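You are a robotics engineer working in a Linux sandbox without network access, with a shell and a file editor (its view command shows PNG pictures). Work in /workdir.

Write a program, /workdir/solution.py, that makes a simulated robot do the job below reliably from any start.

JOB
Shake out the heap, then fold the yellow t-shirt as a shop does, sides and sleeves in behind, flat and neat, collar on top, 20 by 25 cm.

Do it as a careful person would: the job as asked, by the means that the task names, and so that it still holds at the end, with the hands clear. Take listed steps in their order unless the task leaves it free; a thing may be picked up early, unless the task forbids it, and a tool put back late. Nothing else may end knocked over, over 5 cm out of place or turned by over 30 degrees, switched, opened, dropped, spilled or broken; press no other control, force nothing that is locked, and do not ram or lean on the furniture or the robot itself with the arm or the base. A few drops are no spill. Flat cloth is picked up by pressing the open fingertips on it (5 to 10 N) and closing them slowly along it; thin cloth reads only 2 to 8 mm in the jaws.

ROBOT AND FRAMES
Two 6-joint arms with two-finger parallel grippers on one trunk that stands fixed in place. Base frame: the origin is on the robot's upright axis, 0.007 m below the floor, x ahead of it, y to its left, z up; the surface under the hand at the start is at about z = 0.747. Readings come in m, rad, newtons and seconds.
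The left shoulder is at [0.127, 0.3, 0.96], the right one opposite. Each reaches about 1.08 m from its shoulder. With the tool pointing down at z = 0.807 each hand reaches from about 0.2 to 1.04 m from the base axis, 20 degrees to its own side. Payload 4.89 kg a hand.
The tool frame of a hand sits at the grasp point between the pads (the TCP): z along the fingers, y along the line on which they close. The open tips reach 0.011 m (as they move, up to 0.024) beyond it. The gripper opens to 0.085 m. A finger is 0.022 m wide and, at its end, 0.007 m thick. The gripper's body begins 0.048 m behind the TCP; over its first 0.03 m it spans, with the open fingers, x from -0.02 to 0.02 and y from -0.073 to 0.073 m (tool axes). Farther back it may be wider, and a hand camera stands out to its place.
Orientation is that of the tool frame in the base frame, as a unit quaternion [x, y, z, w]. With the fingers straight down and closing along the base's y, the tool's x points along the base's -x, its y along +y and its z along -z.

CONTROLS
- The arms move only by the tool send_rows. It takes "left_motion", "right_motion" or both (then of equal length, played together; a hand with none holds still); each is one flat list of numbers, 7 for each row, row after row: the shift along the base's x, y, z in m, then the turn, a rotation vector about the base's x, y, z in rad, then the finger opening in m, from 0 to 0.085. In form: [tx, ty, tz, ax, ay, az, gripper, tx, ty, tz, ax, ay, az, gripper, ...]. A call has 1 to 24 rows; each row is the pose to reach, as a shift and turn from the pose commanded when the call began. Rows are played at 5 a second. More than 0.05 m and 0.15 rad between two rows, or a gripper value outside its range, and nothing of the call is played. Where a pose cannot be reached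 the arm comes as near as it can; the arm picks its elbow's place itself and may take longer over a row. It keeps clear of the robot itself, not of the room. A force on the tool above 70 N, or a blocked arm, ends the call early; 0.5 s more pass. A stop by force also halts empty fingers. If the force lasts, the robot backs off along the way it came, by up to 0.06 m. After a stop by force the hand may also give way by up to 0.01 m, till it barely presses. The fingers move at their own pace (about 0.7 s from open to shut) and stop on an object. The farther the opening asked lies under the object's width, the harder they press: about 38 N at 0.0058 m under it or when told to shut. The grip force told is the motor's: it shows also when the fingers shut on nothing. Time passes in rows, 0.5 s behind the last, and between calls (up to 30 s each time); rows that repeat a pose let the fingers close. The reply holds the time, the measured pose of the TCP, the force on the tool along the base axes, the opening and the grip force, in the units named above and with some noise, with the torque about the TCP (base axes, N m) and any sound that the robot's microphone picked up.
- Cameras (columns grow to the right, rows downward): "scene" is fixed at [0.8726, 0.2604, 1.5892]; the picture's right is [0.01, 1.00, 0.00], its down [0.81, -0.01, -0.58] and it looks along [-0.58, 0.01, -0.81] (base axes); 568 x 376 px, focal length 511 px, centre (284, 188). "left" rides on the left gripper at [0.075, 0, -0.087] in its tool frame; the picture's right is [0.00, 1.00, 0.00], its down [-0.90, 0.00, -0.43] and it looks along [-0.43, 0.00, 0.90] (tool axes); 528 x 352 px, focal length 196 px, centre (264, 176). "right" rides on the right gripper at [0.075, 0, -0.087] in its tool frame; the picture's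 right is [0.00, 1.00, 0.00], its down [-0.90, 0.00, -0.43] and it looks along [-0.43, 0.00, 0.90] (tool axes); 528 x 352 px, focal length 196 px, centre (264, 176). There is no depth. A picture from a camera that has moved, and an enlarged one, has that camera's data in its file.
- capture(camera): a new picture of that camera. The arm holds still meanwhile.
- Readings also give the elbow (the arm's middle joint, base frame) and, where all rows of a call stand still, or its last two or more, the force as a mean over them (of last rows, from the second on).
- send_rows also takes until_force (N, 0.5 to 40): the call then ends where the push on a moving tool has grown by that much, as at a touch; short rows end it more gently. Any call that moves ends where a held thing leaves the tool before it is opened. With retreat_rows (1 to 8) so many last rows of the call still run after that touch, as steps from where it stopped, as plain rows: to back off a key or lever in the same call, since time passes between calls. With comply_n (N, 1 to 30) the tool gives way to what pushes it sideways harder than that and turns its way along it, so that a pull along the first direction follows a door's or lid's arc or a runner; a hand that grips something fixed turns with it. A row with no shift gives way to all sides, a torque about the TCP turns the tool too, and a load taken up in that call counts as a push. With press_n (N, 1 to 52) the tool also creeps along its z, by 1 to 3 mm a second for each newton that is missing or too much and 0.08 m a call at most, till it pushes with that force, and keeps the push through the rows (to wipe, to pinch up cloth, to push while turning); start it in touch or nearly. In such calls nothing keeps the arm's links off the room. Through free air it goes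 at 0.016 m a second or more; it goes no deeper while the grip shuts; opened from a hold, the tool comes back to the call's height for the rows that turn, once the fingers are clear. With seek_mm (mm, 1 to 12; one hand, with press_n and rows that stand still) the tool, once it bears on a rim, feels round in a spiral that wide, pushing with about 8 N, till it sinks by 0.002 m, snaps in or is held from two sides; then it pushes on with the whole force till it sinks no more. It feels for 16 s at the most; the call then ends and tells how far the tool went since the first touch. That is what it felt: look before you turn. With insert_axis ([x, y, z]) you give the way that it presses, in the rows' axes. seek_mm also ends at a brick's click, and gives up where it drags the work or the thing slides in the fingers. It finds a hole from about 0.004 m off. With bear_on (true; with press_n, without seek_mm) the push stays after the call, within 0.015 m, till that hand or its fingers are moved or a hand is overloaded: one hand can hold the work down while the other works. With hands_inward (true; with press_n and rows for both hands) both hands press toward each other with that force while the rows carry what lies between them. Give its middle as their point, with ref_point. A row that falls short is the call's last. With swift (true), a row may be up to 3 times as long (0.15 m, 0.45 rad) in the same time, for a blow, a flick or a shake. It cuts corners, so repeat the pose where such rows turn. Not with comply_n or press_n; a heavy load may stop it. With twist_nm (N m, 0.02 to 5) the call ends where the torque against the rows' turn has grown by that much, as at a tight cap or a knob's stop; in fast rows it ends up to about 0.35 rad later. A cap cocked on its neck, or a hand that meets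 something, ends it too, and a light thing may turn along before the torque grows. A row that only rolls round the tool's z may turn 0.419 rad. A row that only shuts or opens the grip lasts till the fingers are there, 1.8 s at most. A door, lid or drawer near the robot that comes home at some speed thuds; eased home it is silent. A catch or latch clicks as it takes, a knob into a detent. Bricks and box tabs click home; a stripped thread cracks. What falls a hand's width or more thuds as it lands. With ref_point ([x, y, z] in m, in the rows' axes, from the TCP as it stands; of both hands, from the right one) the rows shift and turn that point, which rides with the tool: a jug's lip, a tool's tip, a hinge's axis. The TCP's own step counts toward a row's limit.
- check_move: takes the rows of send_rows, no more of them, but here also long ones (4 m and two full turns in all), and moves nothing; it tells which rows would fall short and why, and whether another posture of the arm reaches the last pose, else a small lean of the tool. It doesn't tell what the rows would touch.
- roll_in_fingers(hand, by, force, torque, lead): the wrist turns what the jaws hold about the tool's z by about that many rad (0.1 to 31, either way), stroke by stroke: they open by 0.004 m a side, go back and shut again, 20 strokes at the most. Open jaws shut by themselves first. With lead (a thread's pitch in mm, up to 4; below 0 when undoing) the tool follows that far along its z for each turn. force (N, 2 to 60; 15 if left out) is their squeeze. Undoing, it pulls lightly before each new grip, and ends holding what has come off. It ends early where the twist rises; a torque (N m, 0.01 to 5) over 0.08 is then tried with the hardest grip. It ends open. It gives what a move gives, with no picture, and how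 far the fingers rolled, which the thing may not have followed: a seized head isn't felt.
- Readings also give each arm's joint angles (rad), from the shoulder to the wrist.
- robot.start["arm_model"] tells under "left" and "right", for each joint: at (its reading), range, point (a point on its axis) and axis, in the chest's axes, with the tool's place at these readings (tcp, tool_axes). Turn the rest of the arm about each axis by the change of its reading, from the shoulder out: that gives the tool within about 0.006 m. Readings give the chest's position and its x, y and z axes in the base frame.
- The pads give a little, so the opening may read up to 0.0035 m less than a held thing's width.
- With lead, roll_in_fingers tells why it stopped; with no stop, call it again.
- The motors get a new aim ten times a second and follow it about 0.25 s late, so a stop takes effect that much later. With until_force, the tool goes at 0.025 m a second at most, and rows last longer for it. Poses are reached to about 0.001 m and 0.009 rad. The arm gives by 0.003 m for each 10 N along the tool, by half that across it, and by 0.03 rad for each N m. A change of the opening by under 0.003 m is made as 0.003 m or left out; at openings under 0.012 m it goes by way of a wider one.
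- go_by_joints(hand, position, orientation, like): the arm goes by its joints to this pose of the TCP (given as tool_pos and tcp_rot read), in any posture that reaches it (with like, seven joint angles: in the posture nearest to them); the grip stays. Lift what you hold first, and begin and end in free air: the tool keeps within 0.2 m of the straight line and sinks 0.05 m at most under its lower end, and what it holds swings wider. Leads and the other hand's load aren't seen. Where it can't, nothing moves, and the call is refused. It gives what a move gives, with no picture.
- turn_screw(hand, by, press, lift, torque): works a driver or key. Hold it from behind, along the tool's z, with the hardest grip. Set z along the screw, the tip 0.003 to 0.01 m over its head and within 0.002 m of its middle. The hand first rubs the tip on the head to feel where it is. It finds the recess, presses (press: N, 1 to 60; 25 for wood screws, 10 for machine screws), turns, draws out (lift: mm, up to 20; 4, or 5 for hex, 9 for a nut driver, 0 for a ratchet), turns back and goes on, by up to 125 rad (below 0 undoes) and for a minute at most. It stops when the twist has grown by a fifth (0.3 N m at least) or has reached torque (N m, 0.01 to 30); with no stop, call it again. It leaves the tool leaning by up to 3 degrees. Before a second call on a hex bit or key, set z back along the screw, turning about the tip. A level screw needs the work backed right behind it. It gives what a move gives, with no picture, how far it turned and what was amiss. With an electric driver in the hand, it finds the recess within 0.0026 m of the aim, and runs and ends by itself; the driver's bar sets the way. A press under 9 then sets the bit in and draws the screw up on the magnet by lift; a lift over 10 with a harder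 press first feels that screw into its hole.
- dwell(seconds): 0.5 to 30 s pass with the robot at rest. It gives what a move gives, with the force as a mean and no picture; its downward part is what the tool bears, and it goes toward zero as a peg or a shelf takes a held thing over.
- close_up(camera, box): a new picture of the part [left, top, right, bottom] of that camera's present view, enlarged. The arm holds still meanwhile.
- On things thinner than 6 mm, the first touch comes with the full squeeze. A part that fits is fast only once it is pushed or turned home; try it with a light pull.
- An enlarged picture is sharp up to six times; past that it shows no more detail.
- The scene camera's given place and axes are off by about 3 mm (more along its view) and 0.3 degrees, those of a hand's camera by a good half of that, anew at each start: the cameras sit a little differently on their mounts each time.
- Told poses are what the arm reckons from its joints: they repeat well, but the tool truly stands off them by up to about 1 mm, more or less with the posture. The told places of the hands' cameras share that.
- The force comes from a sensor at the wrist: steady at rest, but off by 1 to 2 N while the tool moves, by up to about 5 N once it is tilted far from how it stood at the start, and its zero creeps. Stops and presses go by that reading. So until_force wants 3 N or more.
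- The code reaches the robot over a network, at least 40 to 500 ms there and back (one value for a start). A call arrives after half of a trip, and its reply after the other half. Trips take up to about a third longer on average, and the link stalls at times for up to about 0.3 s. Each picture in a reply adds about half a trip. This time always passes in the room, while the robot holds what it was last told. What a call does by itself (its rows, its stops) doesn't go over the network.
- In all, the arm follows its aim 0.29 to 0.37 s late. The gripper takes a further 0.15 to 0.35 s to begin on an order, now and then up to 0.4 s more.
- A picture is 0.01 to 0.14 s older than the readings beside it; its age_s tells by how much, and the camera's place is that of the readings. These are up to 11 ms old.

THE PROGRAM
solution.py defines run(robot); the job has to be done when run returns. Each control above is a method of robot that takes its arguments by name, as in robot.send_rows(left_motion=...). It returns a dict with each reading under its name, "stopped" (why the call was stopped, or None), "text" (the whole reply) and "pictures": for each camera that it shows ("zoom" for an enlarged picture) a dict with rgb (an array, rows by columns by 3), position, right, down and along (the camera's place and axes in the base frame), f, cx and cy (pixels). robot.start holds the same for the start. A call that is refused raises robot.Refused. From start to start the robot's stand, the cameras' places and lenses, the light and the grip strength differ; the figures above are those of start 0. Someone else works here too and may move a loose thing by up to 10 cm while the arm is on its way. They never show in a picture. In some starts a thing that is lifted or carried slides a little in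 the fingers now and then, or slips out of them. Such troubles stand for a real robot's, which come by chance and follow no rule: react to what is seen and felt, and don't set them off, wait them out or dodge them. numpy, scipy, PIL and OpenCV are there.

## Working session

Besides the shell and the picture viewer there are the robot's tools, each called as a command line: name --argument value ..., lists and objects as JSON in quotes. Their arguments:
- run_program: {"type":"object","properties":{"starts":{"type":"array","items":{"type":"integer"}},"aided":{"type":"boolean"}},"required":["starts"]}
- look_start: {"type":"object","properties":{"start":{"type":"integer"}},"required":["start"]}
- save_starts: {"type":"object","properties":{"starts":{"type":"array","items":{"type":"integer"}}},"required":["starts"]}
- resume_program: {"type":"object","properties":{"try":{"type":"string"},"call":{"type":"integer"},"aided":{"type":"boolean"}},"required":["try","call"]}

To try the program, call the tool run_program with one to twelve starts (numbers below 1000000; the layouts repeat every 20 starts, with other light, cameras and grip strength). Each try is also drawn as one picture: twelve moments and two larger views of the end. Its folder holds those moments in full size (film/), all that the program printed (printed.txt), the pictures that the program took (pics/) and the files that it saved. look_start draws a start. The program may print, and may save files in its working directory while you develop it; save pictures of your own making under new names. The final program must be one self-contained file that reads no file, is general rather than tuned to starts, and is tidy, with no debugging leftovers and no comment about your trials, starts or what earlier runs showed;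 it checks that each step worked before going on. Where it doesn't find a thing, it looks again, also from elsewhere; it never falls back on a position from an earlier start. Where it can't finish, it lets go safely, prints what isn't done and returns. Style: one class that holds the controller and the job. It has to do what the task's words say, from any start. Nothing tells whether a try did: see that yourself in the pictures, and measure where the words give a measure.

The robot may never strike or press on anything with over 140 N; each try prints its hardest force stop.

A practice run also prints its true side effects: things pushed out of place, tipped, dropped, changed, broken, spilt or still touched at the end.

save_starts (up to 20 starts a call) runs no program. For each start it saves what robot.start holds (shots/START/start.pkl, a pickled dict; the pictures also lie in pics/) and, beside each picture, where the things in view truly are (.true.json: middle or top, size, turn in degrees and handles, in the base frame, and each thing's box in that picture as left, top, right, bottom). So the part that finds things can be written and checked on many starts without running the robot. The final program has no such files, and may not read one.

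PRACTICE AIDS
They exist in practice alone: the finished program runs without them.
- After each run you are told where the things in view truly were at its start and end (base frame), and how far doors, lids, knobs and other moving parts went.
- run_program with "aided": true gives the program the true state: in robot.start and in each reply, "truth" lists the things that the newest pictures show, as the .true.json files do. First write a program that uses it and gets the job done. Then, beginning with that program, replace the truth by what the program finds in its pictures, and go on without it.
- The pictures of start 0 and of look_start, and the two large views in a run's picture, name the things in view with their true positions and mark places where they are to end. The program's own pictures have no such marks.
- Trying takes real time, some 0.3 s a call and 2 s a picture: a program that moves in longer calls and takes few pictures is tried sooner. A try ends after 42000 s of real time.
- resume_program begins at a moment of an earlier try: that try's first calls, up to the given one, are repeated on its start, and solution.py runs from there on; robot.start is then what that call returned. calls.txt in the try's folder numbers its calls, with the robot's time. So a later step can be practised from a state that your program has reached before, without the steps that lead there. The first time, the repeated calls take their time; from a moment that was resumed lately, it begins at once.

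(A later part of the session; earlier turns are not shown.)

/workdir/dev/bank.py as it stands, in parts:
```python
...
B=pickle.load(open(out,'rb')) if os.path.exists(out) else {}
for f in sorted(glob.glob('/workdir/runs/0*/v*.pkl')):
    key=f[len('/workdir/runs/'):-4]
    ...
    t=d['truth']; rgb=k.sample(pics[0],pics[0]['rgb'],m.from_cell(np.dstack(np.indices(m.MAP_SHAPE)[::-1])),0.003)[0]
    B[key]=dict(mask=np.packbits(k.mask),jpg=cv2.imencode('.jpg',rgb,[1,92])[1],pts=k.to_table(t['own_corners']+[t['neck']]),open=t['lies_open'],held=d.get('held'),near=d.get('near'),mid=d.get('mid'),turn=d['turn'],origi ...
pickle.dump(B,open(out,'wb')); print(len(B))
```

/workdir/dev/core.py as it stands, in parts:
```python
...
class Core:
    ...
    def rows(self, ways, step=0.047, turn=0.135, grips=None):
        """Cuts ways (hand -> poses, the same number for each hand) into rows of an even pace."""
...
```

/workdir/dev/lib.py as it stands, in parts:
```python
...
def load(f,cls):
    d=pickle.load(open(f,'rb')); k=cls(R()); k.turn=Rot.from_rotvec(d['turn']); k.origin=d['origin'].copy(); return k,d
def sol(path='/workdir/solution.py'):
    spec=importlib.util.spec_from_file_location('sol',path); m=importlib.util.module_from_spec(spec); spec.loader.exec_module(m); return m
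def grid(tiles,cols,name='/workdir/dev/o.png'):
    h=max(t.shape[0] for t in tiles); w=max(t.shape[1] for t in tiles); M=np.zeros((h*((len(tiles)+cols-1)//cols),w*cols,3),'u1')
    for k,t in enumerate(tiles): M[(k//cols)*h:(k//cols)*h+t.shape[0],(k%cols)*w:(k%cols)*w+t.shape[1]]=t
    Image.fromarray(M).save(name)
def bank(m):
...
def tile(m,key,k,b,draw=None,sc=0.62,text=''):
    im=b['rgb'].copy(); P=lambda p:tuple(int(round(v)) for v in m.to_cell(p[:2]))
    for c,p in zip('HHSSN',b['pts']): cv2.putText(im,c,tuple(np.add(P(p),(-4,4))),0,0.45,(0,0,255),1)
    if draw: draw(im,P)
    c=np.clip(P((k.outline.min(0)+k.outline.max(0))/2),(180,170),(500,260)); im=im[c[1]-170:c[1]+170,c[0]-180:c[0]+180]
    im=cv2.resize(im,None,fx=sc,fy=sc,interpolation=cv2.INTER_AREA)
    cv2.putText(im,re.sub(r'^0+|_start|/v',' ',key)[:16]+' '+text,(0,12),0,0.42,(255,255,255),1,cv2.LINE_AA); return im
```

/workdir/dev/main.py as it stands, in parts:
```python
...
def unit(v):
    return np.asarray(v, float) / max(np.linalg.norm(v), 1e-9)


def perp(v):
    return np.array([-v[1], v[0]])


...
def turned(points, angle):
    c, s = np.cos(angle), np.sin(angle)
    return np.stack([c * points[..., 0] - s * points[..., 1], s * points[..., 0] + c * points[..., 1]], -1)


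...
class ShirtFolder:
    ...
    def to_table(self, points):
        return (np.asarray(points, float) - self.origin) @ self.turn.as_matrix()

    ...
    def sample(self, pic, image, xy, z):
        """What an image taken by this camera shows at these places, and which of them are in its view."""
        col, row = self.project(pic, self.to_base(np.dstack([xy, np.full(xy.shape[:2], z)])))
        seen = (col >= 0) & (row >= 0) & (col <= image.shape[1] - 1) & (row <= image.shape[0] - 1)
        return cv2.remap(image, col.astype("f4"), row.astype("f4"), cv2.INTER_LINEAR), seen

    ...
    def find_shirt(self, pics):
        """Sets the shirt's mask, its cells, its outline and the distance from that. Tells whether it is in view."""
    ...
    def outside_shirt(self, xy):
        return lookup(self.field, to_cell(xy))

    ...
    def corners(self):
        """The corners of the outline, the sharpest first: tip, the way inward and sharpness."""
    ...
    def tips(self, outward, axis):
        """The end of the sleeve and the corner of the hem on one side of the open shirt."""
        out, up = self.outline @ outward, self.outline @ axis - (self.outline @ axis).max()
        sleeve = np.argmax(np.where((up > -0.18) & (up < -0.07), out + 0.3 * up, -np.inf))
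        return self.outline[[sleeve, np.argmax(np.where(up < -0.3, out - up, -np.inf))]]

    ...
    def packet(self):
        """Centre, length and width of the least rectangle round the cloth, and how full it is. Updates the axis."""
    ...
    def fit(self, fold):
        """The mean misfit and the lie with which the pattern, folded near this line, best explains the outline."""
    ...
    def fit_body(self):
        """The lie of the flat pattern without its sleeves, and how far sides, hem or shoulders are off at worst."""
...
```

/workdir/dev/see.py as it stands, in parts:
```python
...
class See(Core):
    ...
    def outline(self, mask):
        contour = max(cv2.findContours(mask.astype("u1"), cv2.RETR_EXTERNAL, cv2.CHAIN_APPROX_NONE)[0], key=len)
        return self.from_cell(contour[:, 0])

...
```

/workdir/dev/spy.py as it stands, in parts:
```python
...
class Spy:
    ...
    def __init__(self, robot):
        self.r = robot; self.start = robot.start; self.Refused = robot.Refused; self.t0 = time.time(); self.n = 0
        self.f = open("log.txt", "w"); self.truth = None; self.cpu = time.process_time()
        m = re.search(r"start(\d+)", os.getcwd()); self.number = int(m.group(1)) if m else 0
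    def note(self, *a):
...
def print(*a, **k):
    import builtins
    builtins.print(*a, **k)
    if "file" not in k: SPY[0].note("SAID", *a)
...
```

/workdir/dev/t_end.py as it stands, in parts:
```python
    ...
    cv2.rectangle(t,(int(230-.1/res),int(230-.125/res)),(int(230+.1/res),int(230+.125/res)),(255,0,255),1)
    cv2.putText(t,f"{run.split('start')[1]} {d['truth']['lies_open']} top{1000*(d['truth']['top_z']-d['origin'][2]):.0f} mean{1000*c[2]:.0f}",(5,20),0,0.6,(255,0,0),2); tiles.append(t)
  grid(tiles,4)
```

View /workdir/dev/o.png

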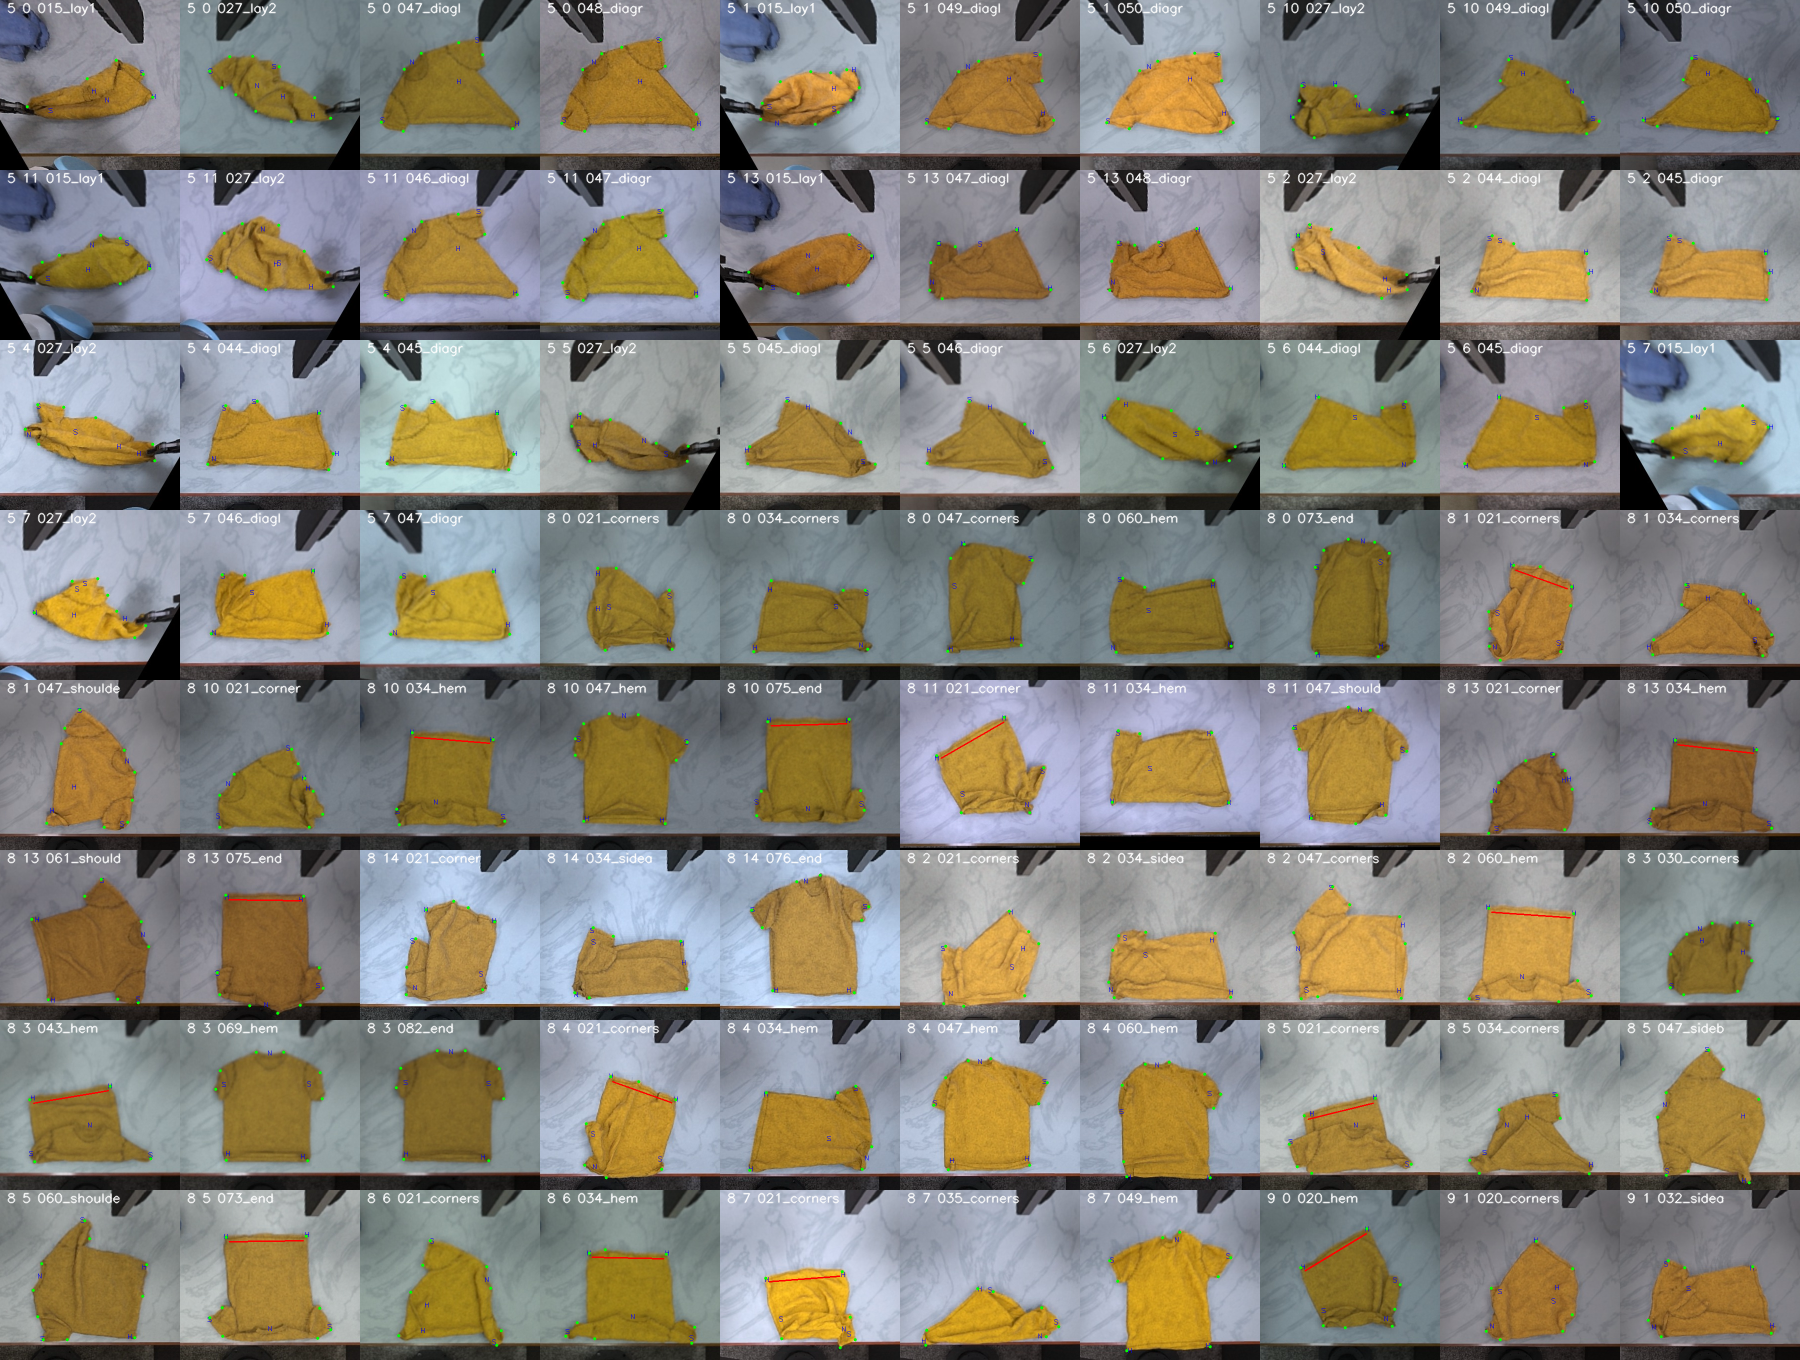

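View /workdir/dev/o2.png

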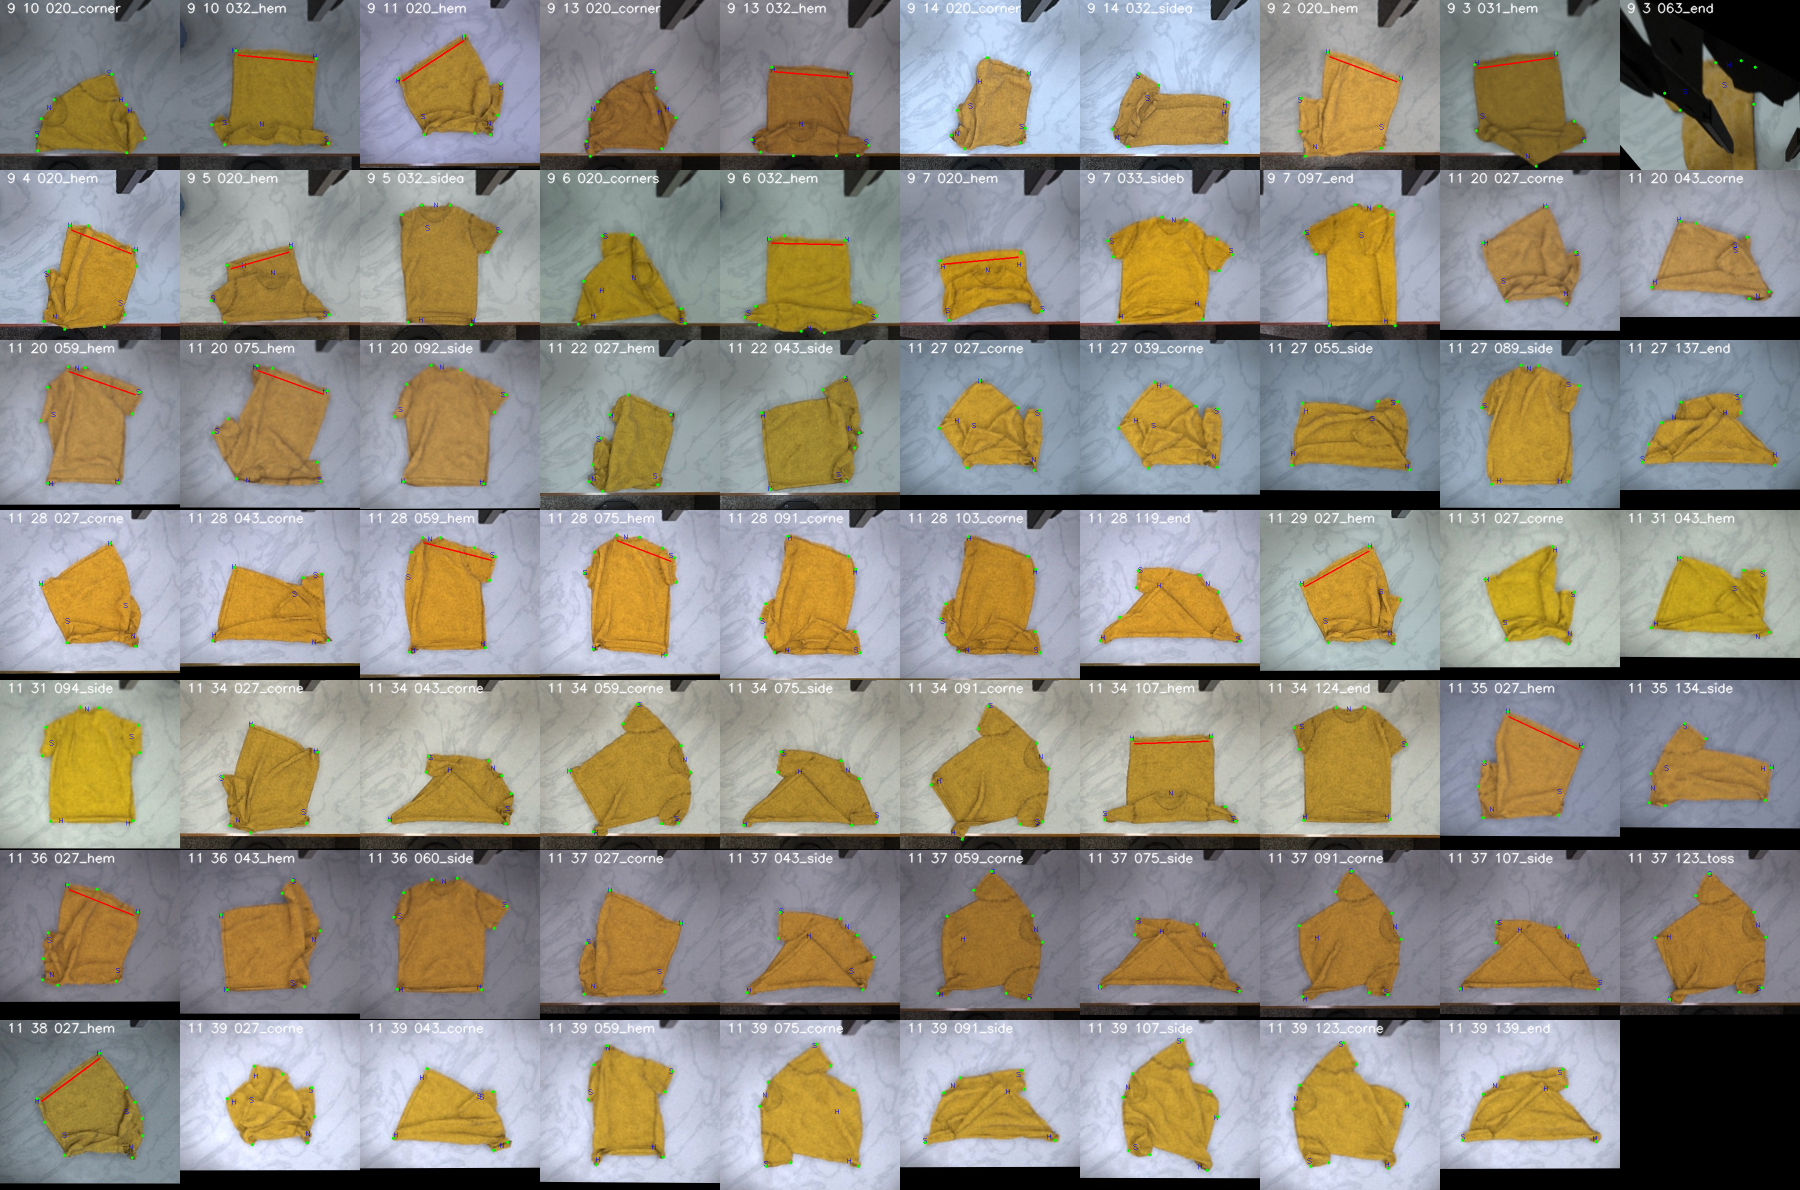

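```bash
cd /workdir/dev && cat > t_open.py <<'EOF'
from lib import *
m=sol(); rows=[]
for key,k,b in bank(m):
    if b['open']<0.62 or key<'008': continue
    mis,lie=k.fit(m.NO_FOLD); P=b['pts'][:,:2]; ax=m.turned(m.perp(m.AWAY),lie[2]); true=m.unit(P[4]-(P[0]+P[1])/2)
    off=k.fit_body()[1]; T=[k.tips(o,ax) for o in (m.perp(ax),-m.perp(ax))]
    C=k.corners(); sh=[max([c[2] for c in C if np.linalg.norm(c[0]-t[1])<0.03],default=0) for t in T]
    eh=[np.linalg.norm(P[:2]-t[1],axis=1).min() for t in T]; es=[np.linalg.norm(P[2:4]-t[0],axis=1).min() for t in T]
    rows.append((mis,f"{key:28s} open {b['open']:.2f} area {len(k.cloth)*4e-6:.3f} mis {mis:.4f} off {off:.3f} ang {np.degrees(np.arccos(ax@true)):4.0f} hem {np.linalg.norm(T[0][1]-T[1][1]):.3f} sh {min(sh):.2f} eH {max(eh):.3f} eS {es[0]:.2f} {es[1]:.2f}"))
for r in sorted(rows):
    if r[0]>0.0045: print(r[1])
print(sum(r[0]<=0.0045 for r in rows))
EOF
time python3 t_open.py
```

```text
008_start7/v077_end          open 0.91 area 0.167 mis 0.0047 off 0.011 ang    3 hem 0.327 sh 0.25 eH 0.007 eS 0.01 0.02
011_start22/v077_side        open 0.90 area 0.163 mis 0.0048 off 0.013 ang    1 hem 0.340 sh 0.37 eH 0.009 eS 0.01 0.01
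008_start1/v061_sideb        open 0.90 area 0.166 mis 0.0048 off 0.025 ang    2 hem 0.304 sh 0.35 eH 0.006 eS 0.01 0.01
011_start38/v061_hem         open 0.90 area 0.164 mis 0.0049 off 0.020 ang    1 hem 0.328 sh 0.39 eH 0.005 eS 0.02 0.01
011_start29/v078_fold0       open 0.87 area 0.161 mis 0.0050 off 0.007 ang    0 hem 0.340 sh 0.41 eH 0.013 eS 0.06 0.06
009_start3/v044_fold0        open 0.93 area 0.168 mis 0.0050 off 0.011 ang    0 hem 0.326 sh 0.27 eH 0.010 eS 0.05 0.00
008_start1/v075_end          open 0.91 area 0.166 mis 0.0051 off 0.017 ang    1 hem 0.317 sh 0.37 eH 0.011 eS 0.01 0.01
008_start4/v074_end          open 0.88 area 0.162 mis 0.0051 off 0.008 ang    2 hem 0.342 sh 0.32 eH 0.006 eS 0.00 0.03
008_start14/v062_hem         open 0.91 area 0.167 mis 0.0052 off 0.021 ang    2 hem 0.306 sh 0.23 eH 0.036 eS 0.01 0.01
011_start29/v061_hem         open 0.91 area 0.168 mis 0.0054 off 0.009 ang    1 hem 0.324 sh 0.32 eH 0.008 eS 0.07 0.00
009_start6/v045_fold0        open 0.90 area 0.167 mis 0.0055 off 0.008 ang    0 hem 0.334 sh 0.35 eH 0.013 eS 0.01 0.02
009_start14/v045_sideb       open 0.90 area 0.164 mis 0.0055 off 0.012 ang    1 hem 0.302 sh 0.27 eH 0.017 eS 0.01 0.01
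008_start6/v048_sidea        open 0.88 area 0.161 mis 0.0056 off 0.009 ang    0 hem 0.348 sh 0.42 eH 0.023 eS 0.01 0.01
011_start22/v060_hem         open 0.92 area 0.165 mis 0.0057 off 0.019 ang    2 hem 0.312 sh 0.27 eH 0.018 eS 0.01 0.02
008_start14/v076_end         open 0.86 area 0.160 mis 0.0057 off 0.011 ang    2 hem 0.328 sh 0.36 eH 0.026 eS 0.00 0.02
011_start20/v109_hem         open 0.89 area 0.161 mis 0.0058 off 0.012 ang    1 hem 0.318 sh 0.26 eH 0.002 eS 0.04 0.01
009_start13/v045_fold0       open 0.91 area 0.168 mis 0.0058 off 0.010 ang    1 hem 0.320 sh 0.31 eH 0.025 eS 0.04 0.01
008_start7/v063_sidea        open 0.89 area 0.163 mis 0.0059 off 0.010 ang    5 hem 0.338 sh 0.29 eH 0.006 eS 0.01 0.01
011_start22/v111_fold0       open 0.88 area 0.160 mis 0.0060 off 0.014 ang    4 hem 0.312 sh 0.35 eH 0.023 eS 0.06 0.01
011_start31/v077_hem         open 0.90 area 0.165 mis 0.0060 off 0.013 ang    2 hem 0.293 sh 0.23 eH 0.041 eS 0.01 0.01
009_start2/v033_fold0        open 0.88 area 0.161 mis 0.0061 off 0.011 ang    2 hem 0.328 sh 0.29 eH 0.010 eS 0.00 0.08
009_start1/v045_hem          open 0.90 area 0.164 mis 0.0061 off 0.018 ang    2 hem 0.324 sh 0.28 eH 0.018 eS 0.01 0.02
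008_start14/v048_sideb       open 0.89 area 0.163 mis 0.0063 off 0.019 ang    2 hem 0.304 sh 0.31 eH 0.038 eS 0.00 0.01
011_start35/v151_end         open 0.89 area 0.163 mis 0.0065 off 0.018 ang    1 hem 0.288 sh 0.33 eH 0.045 eS 0.01 0.01
008_start11/v061_end         open 0.87 area 0.161 mis 0.0065 off 0.020 ang    3 hem 0.321 sh 0.33 eH 0.007 eS 0.01 0.03
011_start34/v124_end         open 0.86 area 0.158 mis 0.0066 off 0.012 ang    1 hem 0.338 sh 0.32 eH 0.019 eS 0.03 0.01
008_start10/v062_shoulders   open 0.87 area 0.158 mis 0.0069 off 0.012 ang    1 hem 0.318 sh 0.26 eH 0.014 eS 0.07 0.04
008_start7/v049_hem          open 0.86 area 0.159 mis 0.0070 off 0.021 ang    5 hem 0.332 sh 0.31 eH 0.011 eS 0.01 0.01
008_start2/v074_end          open 0.87 area 0.157 mis 0.0071 off 0.012 ang    1 hem 0.342 sh 0.41 eH 0.022 eS 0.08 0.01
008_start13/v075_end         open 0.86 area 0.160 mis 0.0071 off 0.014 ang    2 hem 0.316 sh 0.28 eH 0.021 eS 0.02 0.08
011_start36/v060_side        open 0.86 area 0.156 mis 0.0074 off 0.011 ang    0 hem 0.334 sh 0.34 eH 0.017 eS 0.02 0.01
011_start31/v111_hem         open 0.88 area 0.162 mis 0.0074 off 0.021 ang    5 hem 0.311 sh 0.27 eH 0.027 eS 0.02 0.01
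008_start6/v062_end          open 0.87 area 0.160 mis 0.0075 off 0.017 ang    1 hem 0.333 sh 0.27 eH 0.044 eS 0.01 0.01
009_start7/v046_sideb        open 0.88 area 0.161 mis 0.0076 off 0.021 ang    2 hem 0.325 sh 0.27 eH 0.044 eS 0.01 0.01
008_start13/v048_sidea       open 0.87 area 0.158 mis 0.0077 off 0.017 ang    1 hem 0.332 sh 0.43 eH 0.016 eS 0.01 0.01
011_start22/v094_hem         open 0.88 area 0.159 mis 0.0078 off 0.025 ang    3 hem 0.287 sh 0.26 eH 0.013 eS 0.01 0.01
011_start31/v060_side        open 0.87 area 0.159 mis 0.0080 off 0.022 ang    2 hem 0.291 sh 0.35 eH 0.057 eS 0.01 0.01
011_start27/v072_hem         open 0.87 area 0.161 mis 0.0080 off 0.024 ang    3 hem 0.285 sh 0.24 eH 0.035 eS 0.01 0.04
009_start0/v033_fold0        open 0.86 area 0.155 mis 0.0080 off 0.011 ang    2 hem 0.326 sh 0.31 eH 0.025 eS 0.00 0.01
011_start27/v105_side        open 0.88 area 0.163 mis 0.0082 off 0.039 ang    4 hem 0.270 sh 0.36 eH 0.039 eS 0.02 0.01
008_start4/v060_hem          open 0.84 area 0.154 mis 0.0084 off 0.009 ang    4 hem 0.334 sh 0.41 eH 0.007 eS 0.11 0.05
008_start3/v082_end          open 0.85 area 0.155 mis 0.0085 off 0.012 ang    1 hem 0.340 sh 0.31 eH 0.027 eS 0.06 0.07
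011_start20/v092_side        open 0.86 area 0.155 mis 0.0087 off 0.025 ang    0 hem 0.324 sh 0.29 eH 0.016 eS 0.02 0.01
011_start31/v128_fold0       open 0.83 area 0.153 mis 0.0087 off 0.010 ang    4 hem 0.324 sh 0.34 eH 0.030 eS 0.07 0.05
008_start3/v056_hem          open 0.87 area 0.155 mis 0.0090 off 0.016 ang    0 hem 0.336 sh 0.41 eH 0.039 eS 0.00 0.01
009_start10/v045_fold0       open 0.85 area 0.153 mis 0.0090 off 0.014 ang    1 hem 0.342 sh 0.37 eH 0.016 eS 0.05 0.02
011_start27/v089_side        open 0.81 area 0.152 mis 0.0091 off 0.012 ang    0 hem 0.312 sh 0.25 eH 0.039 eS 0.02 0.04
008_start13/v061_shoulders   open 0.86 area 0.157 mis 0.0094 off 0.016 ang    2 hem 0.329 sh 0.41 eH 0.020 eS 0.01 0.01
011_start31/v094_side        open 0.83 area 0.151 mis 0.0095 off 0.016 ang    3 hem 0.330 sh 0.30 eH 0.038 eS 0.06 0.05
011_start27/v121_corners     open 0.88 area 0.163 mis 0.0095 off 0.048 ang    5 hem 0.271 sh 0.33 eH 0.036 eS 0.02 0.02
008_start11/v047_shoulders   open 0.83 area 0.153 mis 0.0099 off 0.021 ang    3 hem 0.298 sh 0.30 eH 0.045 eS 0.01 0.02
009_start7/v033_sideb        open 0.83 area 0.154 mis 0.0099 off 0.026 ang    3 hem 0.338 sh 0.26 eH 0.068 eS 0.02 0.01
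008_start3/v069_hem          open 0.84 area 0.152 mis 0.0101 off 0.012 ang    1 hem 0.330 sh 0.32 eH 0.026 eS 0.05 0.07
008_start10/v047_hem         open 0.84 area 0.152 mis 0.0103 off 0.016 ang    1 hem 0.326 sh 0.42 eH 0.020 eS 0.01 0.00
008_start4/v047_hem          open 0.83 area 0.151 mis 0.0106 off 0.014 ang    5 hem 0.326 sh 0.32 eH 0.039 eS 0.00 0.01
011_start34/v059_corners     open 0.84 area 0.152 mis 0.0115 off 0.047 ang    0 hem 0.288 sh 0.43 eH 0.022 eS 0.01 0.02
008_start5/v073_end          open 0.84 area 0.151 mis 0.0117 off 0.019 ang    0 hem 0.322 sh 0.39 eH 0.006 eS 0.03 0.00
008_start10/v075_end         open 0.82 area 0.149 mis 0.0119 off 0.025 ang    0 hem 0.326 sh 0.33 eH 0.011 eS 0.01 0.01
008_start2/v047_corners      open 0.82 area 0.149 mis 0.0122 off inf ang    3 hem 0.324 sh 0.34 eH 0.033 eS 0.04 0.01
011_start20/v075_hem         open 0.82 area 0.148 mis 0.0126 off inf ang    0 hem 0.297 sh 0.32 eH 0.013 eS 0.01 0.01
011_start34/v091_corners     open 0.83 area 0.150 mis 0.0134 off inf ang    4 hem 0.281 sh 0.00 eH 0.045 eS 0.01 0.02
008_start5/v060_shoulders    open 0.82 area 0.148 mis 0.0137 off inf ang    0 hem 0.296 sh 0.33 eH 0.022 eS 0.01 0.00
008_start5/v047_sideb        open 0.81 area 0.148 mis 0.0155 off inf ang   10 hem 0.339 sh 0.20 eH 0.094 eS 0.02 0.01
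011_start28/v075_hem         open 0.76 area 0.140 mis 0.0155 off inf ang    6 hem 0.293 sh 0.41 eH 0.012 eS 0.00 0.02
011_start39/v123_corners     open 0.80 area 0.145 mis 0.0158 off inf ang    3 hem 0.266 sh 0.40 eH 0.014 eS 0.02 0.01
009_start3/v031_hem          open 0.77 area 0.140 mis 0.0160 off inf ang    0 hem 0.329 sh 0.32 eH 0.009 eS 0.01 0.08
009_start5/v032_sidea        open 0.79 area 0.144 mis 0.0161 off inf ang    7 hem 0.256 sh 0.26 eH 0.051 eS 0.11 0.01
011_start28/v091_corners     open 0.76 area 0.140 mis 0.0169 off inf ang    2 hem 0.272 sh 0.14 eH 0.054 eS 0.02 0.02
011_start37/v123_toss        open 0.80 area 0.144 mis 0.0169 off inf ang    2 hem 0.274 sh 0.32 eH 0.053 eS 0.00 0.01
011_start28/v103_corners     open 0.75 area 0.139 mis 0.0173 off inf ang    2 hem 0.270 sh 0.10 eH 0.050 eS 0.02 0.02
011_start20/v059_hem         open 0.75 area 0.136 mis 0.0176 off inf ang  158 hem 0.307 sh 0.27 eH 0.470 eS 0.37 0.09
011_start37/v059_corners     open 0.80 area 0.145 mis 0.0185 off inf ang    8 hem 0.311 sh 0.17 eH 0.108 eS 0.01 0.01
011_start28/v059_hem         open 0.73 area 0.134 mis 0.0189 off inf ang  160 hem 0.303 sh 0.36 eH 0.451 eS 0.37 0.13
011_start39/v075_corners     open 0.79 area 0.143 mis 0.0189 off inf ang    5 hem 0.280 sh 0.17 eH 0.097 eS 0.01 0.01
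011_start37/v091_corners     open 0.78 area 0.141 mis 0.0189 off inf ang    8 hem 0.297 sh 0.26 eH 0.084 eS 0.00 0.01
009_start6/v032_hem          open 0.74 area 0.135 mis 0.0190 off inf ang    1 hem 0.304 sh 0.34 eH 0.004 eS 0.02 0.02
008_start4/v034_hem          open 0.71 area 0.130 mis 0.0195 off inf ang    2 hem 0.317 sh 0.37 eH 0.008 eS 0.01 0.14
009_start7/v097_end          open 0.73 area 0.136 mis 0.0200 off inf ang  158 hem 0.331 sh 0.22 eH 0.452 eS 0.32 0.38
008_start2/v060_hem          open 0.74 area 0.134 mis 0.0202 off inf ang    4 hem 0.339 sh 0.36 eH 0.007 eS 0.01 0.06
008_start0/v073_end          open 0.71 area 0.128 mis 0.0219 off inf ang    5 hem 0.275 sh 0.18 eH 0.033 eS 0.01 0.04
009_start10/v032_hem         open 0.73 area 0.132 mis 0.0220 off inf ang    7 hem 0.324 sh 0.31 eH 0.010 eS 0.03 0.05
008_start6/v034_hem          open 0.71 area 0.130 mis 0.0227 off inf ang    3 hem 0.308 sh 0.36 eH 0.004 eS 0.05 0.02
008_start13/v034_hem         open 0.71 area 0.127 mis 0.0232 off inf ang    4 hem 0.328 sh 0.33 eH 0.009 eS 0.01 0.04
011_start22/v043_side        open 0.71 area 0.128 mis 0.0237 off inf ang    6 hem 0.308 sh 0.36 eH 0.014 eS 0.05 0.04
009_start13/v032_hem         open 0.68 area 0.123 mis 0.0238 off inf ang    7 hem 0.319 sh 0.32 eH 0.012 eS 0.00 0.02
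011_start35/v027_hem         open 0.68 area 0.125 mis 0.0240 off inf ang   10 hem 0.331 sh 0.39 eH 0.011 eS 0.09 0.09
011_start39/v107_side        open 0.71 area 0.128 mis 0.0246 off inf ang   59 hem 0.327 sh 0.20 eH 0.291 eS 0.25 0.20
008_start10/v034_hem         open 0.70 area 0.126 mis 0.0247 off inf ang    7 hem 0.325 sh 0.34 eH 0.009 eS 0.01 0.02
008_start11/v034_hem         open 0.67 area 0.124 mis 0.0249 off inf ang    4 hem 0.288 sh 0.25 eH 0.012 eS 0.16 0.01
009_start2/v020_hem          open 0.67 area 0.122 mis 0.0250 off inf ang    6 hem 0.308 sh 0.34 eH 0.006 eS 0.08 0.03
008_start0/v060_hem          open 0.68 area 0.122 mis 0.0250 off inf ang    2 hem 0.274 sh 0.31 eH 0.023 eS 0.18 0.01
011_start37/v027_corners     open 0.68 area 0.123 mis 0.0255 off inf ang   10 hem 0.315 sh 0.41 eH 0.003 eS 0.08 0.10
011_start36/v043_hem         open 0.70 area 0.125 mis 0.0259 off inf ang    1 hem 0.301 sh 0.26 eH 0.007 eS 0.01 0.05
011_start34/v107_hem         open 0.69 area 0.124 mis 0.0269 off inf ang    2 hem 0.320 sh 0.38 eH 0.007 eS 0.05 0.10
008_start2/v034_sidea        open 0.63 area 0.114 mis 0.0275 off inf ang    2 hem 0.263 sh 0.37 eH 0.033 eS 0.18 0.02
011_start34/v027_corners     open 0.65 area 0.118 mis 0.0279 off inf ang    4 hem 0.283 sh 0.34 eH 0.011 eS 0.05 0.00
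009_start1/v032_sidea        open 0.63 area 0.115 mis 0.0281 off inf ang    2 hem 0.276 sh 0.30 eH 0.030 eS 0.20 0.01
008_start0/v047_corners      open 0.65 area 0.118 mis 0.0282 off inf ang  162 hem 0.286 sh 0.18 eH 0.419 eS 0.35 0.19
009_start4/v020_hem          open 0.62 area 0.113 mis 0.0282 off inf ang    6 hem 0.277 sh 0.30 eH 0.006 eS 0.07 0.00
011_start38/v027_hem         open 0.64 area 0.116 mis 0.0283 off inf ang    8 hem 0.309 sh 0.29 eH 0.011 eS 0.07 0.08
008_start1/v047_shoulders    open 0.64 area 0.115 mis 0.0290 off inf ang   57 hem 0.308 sh 0.17 eH 0.254 eS 0.09 0.24
011_start39/v059_hem         open 0.63 area 0.115 mis 0.0300 off inf ang  154 hem 0.282 sh 0.31 eH 0.446 eS 0.34 0.21
011_start36/v027_hem         open 0.63 area 0.114 mis 0.0309 off inf ang   10 hem 0.298 sh 0.31 eH 0.009 eS 0.03 0.03
009_start3/v063_end          open 0.73 area 0.055 mis 0.0671 off inf ang  169 hem 0.000 sh 0.30 eH 0.478 eS 0.12 0.08
15
real	0m33.157s
user	0m31.646s
sys	0m1.278s
```

```bash
cd /workdir/dev && cat > t_folds.py <<'EOF'
from lib import *
m=sol(); T=[]
runs=sorted(sum([glob.glob('/workdir/runs/'+r) for r in sys.argv[1].split(',')],[]),key=lambda f:int(re.search(r'start(\d+)',f).group(1)))
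tags=sys.argv[2].split(','); px=float(sys.argv[3]) if len(sys.argv)>3 else 0.0017
rows=[]
for run in runs:
    row=[]
    for f in sorted(sum([glob.glob(f'{run}/{t}.pkl') for t in tags],[]),key=lambda f:f.split('/')[-1][1:4]):
        k,d=load(f,m.ShirtFolder); k.level=d['level']; P=k.to_table(d['truth']['own_corners']+[d['truth']['neck']]) if d['truth'] else []
        v=sorted(g for g in glob.glob(run+'/v*.pkl') if g.split('/')[-1][1:4]<=f.split('/')[-1][1:4])[-1]
        k.find_shirt(pickle.load(open(v,'rb'))['pics']); ax=d['axis']; k.axis=ax if ax[0]>0 else -ax
        if not re.search('fold[01]|smooth',f): k.packet()
        A=np.array([k.axis,m.perp(k.axis)]); q=k.outline@A.T; c=(q.min(0)+q.max(0))/2@A
        hh,hw=(0.26,0.27) if re.search('fold0|smooth',f) else (0.26,0.2) if 'fold1' in f else (0.26,0.13) if 'fold2' in f else (0.16,0.14)
        u,w=np.meshgrid(np.arange(hw,-hw,-px),np.arange(hh,-hh,-px)); pic=d.get('pic') or d['pics'][0]
        im=np.ascontiguousarray(k.sample(pic,pic['rgb'],c+w[...,None]*A[0]+u[...,None]*A[1],k.level)[0]); im=np.clip(im*(170/np.median(im[im.shape[0]//3:-im.shape[0]//3,im.shape[1]//3:-im.shape[1]//3,0])),0,255).astype('u1')
        to=lambda p:(int((hw-(p[:2]-c)@A[1])/px),int((hh-(p[:2]-c)@A[0])/px))
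        for ch,p in zip('HHSSN',P): cv2.putText(im,ch,tuple(np.add(to(p),(-3,3))),0,0.3,(0,0,255),1)
        if re.search('fold[345]',f): cv2.rectangle(im,to(c+0.125*A[0]+0.1*A[1]),to(c-0.125*A[0]-0.1*A[1]),(0,255,0),1)
        cv2.putText(im,run.split('start')[1]+' '+f.split('/')[-1][1:-4]+(f" {d['truth']['lies_open']}" if d['truth'] else ''),(0,12),0,0.42,(255,255,255),1,cv2.LINE_AA); row.append(im)
    if row: h=max(i.shape[0] for i in row); rows.append(np.hstack([np.pad(i,((0,h-i.shape[0]),(0,2),(0,0))) for i in row]))
grid(rows,int(sys.argv[4]) if len(sys.argv)>4 else 1)
EOF
python3 t_folds.py '011_*' 'v*fold0,v*fold1,v*fold2,z*fold3,z*fold4' 0.0017 2
```

```text
(no output)
```

View /workdir/dev/o.png

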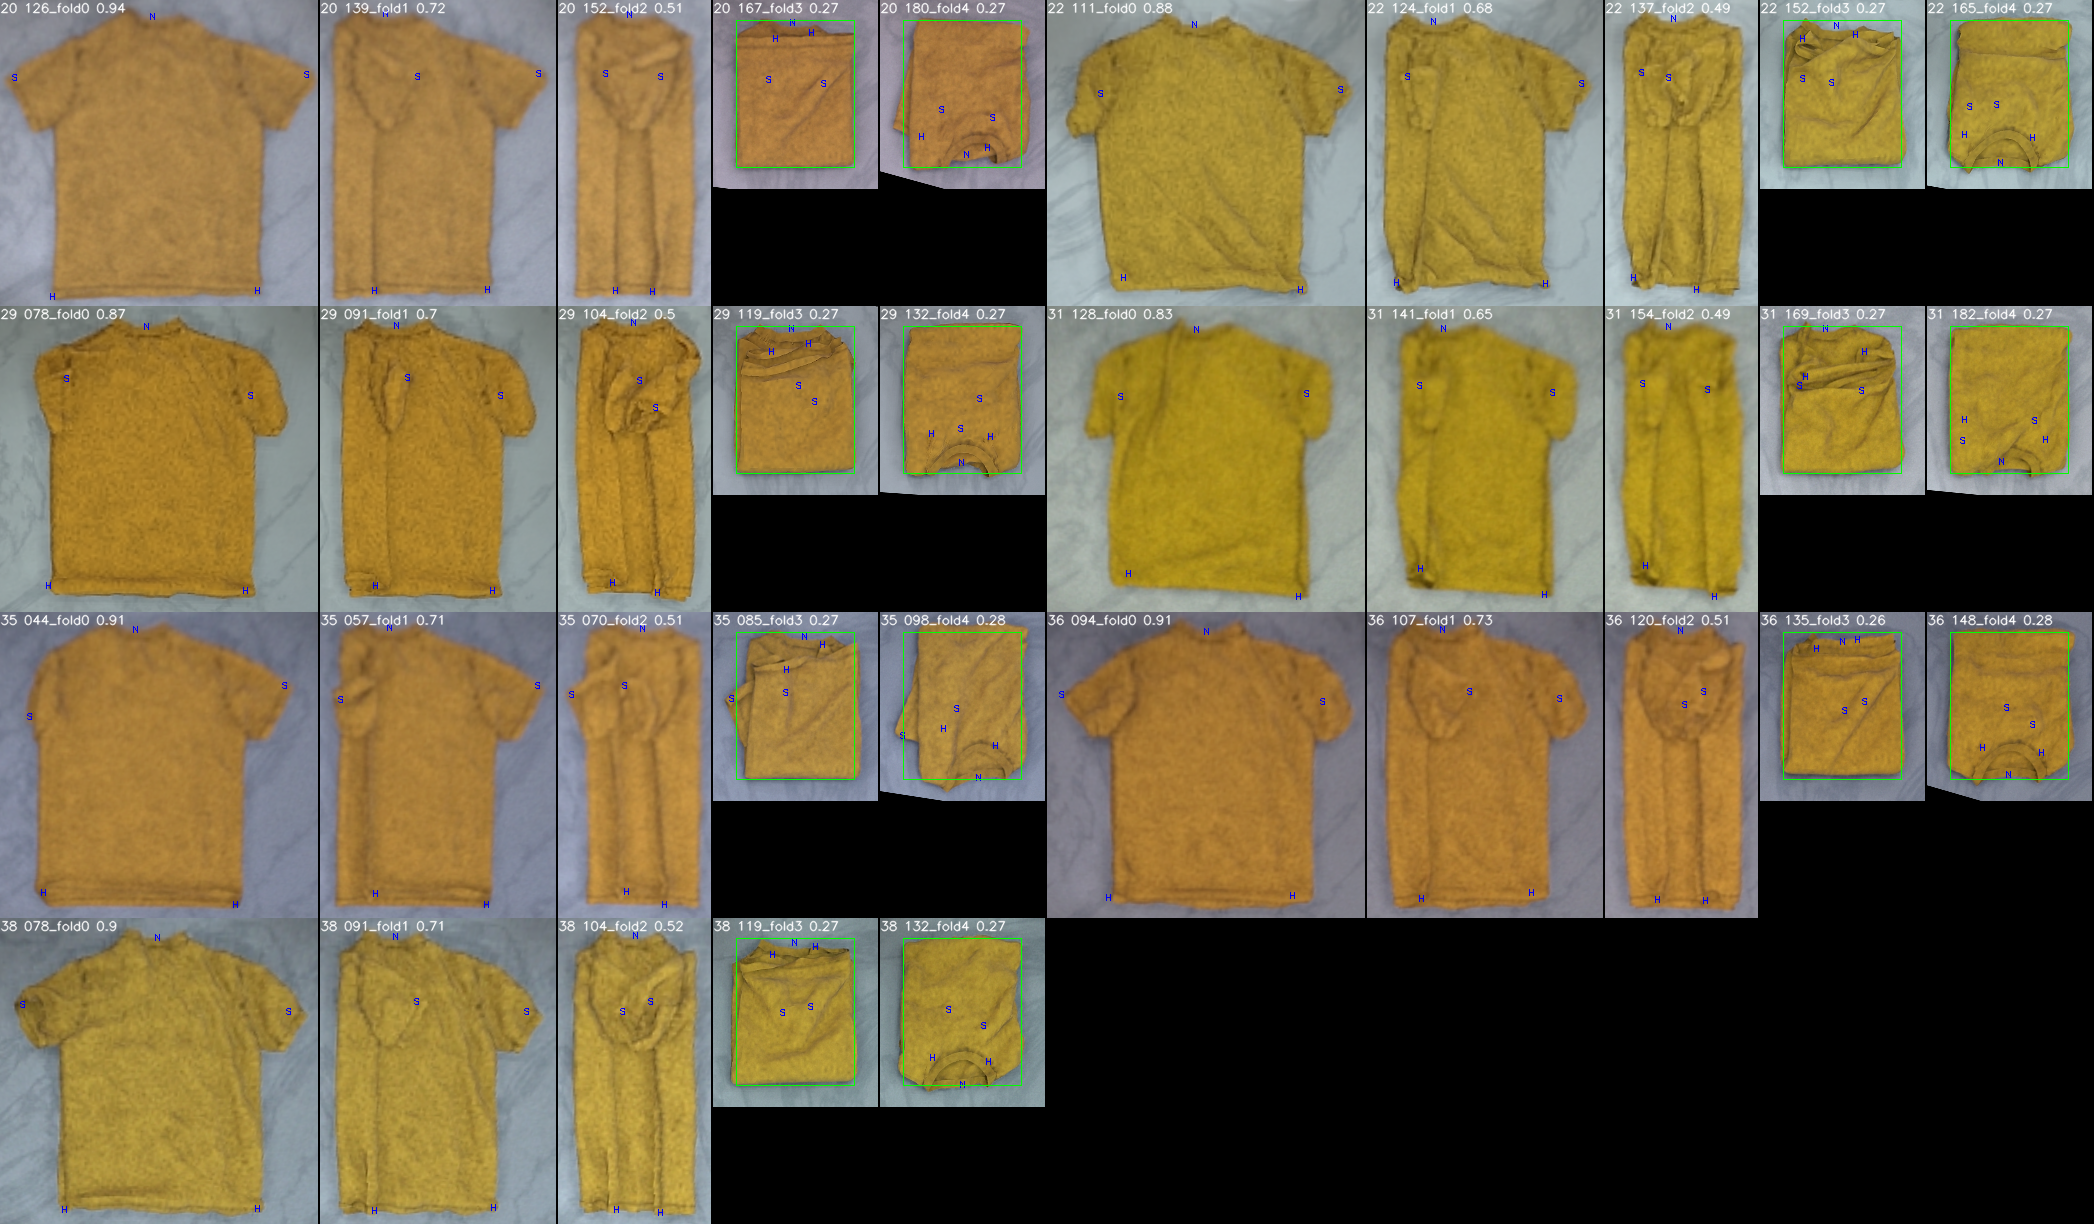

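```bash
cd /workdir/dev && cat > t_pair.py <<'EOF'
from lib import *
from itertools import combinations,permutations
m=sol(); T=[]; unit,perp=m.unit,m.perp
def pairs(k):
    C=k.corners(); x0=k.held[0][0]; out=[]
    free=[c for c in C if c[2]>0.18 and c[0][0]-x0>0.12]
    for a,b in combinations(free,2):
        gap=np.linalg.norm(a[0]-b[0]); off=np.abs(k.outside_shirt(np.linspace(a[0],b[0],20))).max()
        if 0.22<gap<0.45 and off<0.06: out.append((a[2]+b[2]+(a[0][0]+b[0][0])-5*off-abs(gap-0.31),a,b))
    if out: return 'free',max(out,key=lambda o:o[0])[1:]
    a=max(C,key=lambda c:c[0][0]+0.2*c[2]); b=max(C,key=lambda c:np.linalg.norm(c[0]-a[0])+0.1*c[2]); return 'far',(a,b)
for key,k,b in bank(m):
    area=len(k.cloth)*4e-6
    if b['open']<0.3 or area>0.138 or 'fold' in key or 'lay' in key or 'diagr' in key or not k.held: continue
    kind,(p,q)=pairs(k)
    lab=''.join(sorted('HHSSN'[np.argmin(np.linalg.norm(b['pts'][:,:2]-c[0],axis=1))] if np.linalg.norm(b['pts'][:,:2]-c[0],axis=1).min()<0.045 else '?' for c in (p,q)))
    def draw(im,P):
        for t,i,s in k.corners(): cv2.circle(im,P(t),3,(0,255,0),-1)
        cv2.line(im,P(p[0]),P(q[0]),(255,0,0) if kind=='free' else (0,0,255),2)
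    T.append(tile(m,key,k,b,draw,0.5,lab))
print(len(T)); grid(T,11)
EOF
sed -i "s/re.sub(r'^0+|_start|\/v',' ',key)\[:16\]/re.sub(r'^0+|_start|\/v|_[a-z0-9]+\$',' ',key)/" lib.py; python3 t_pair.py
```

```text
90
```

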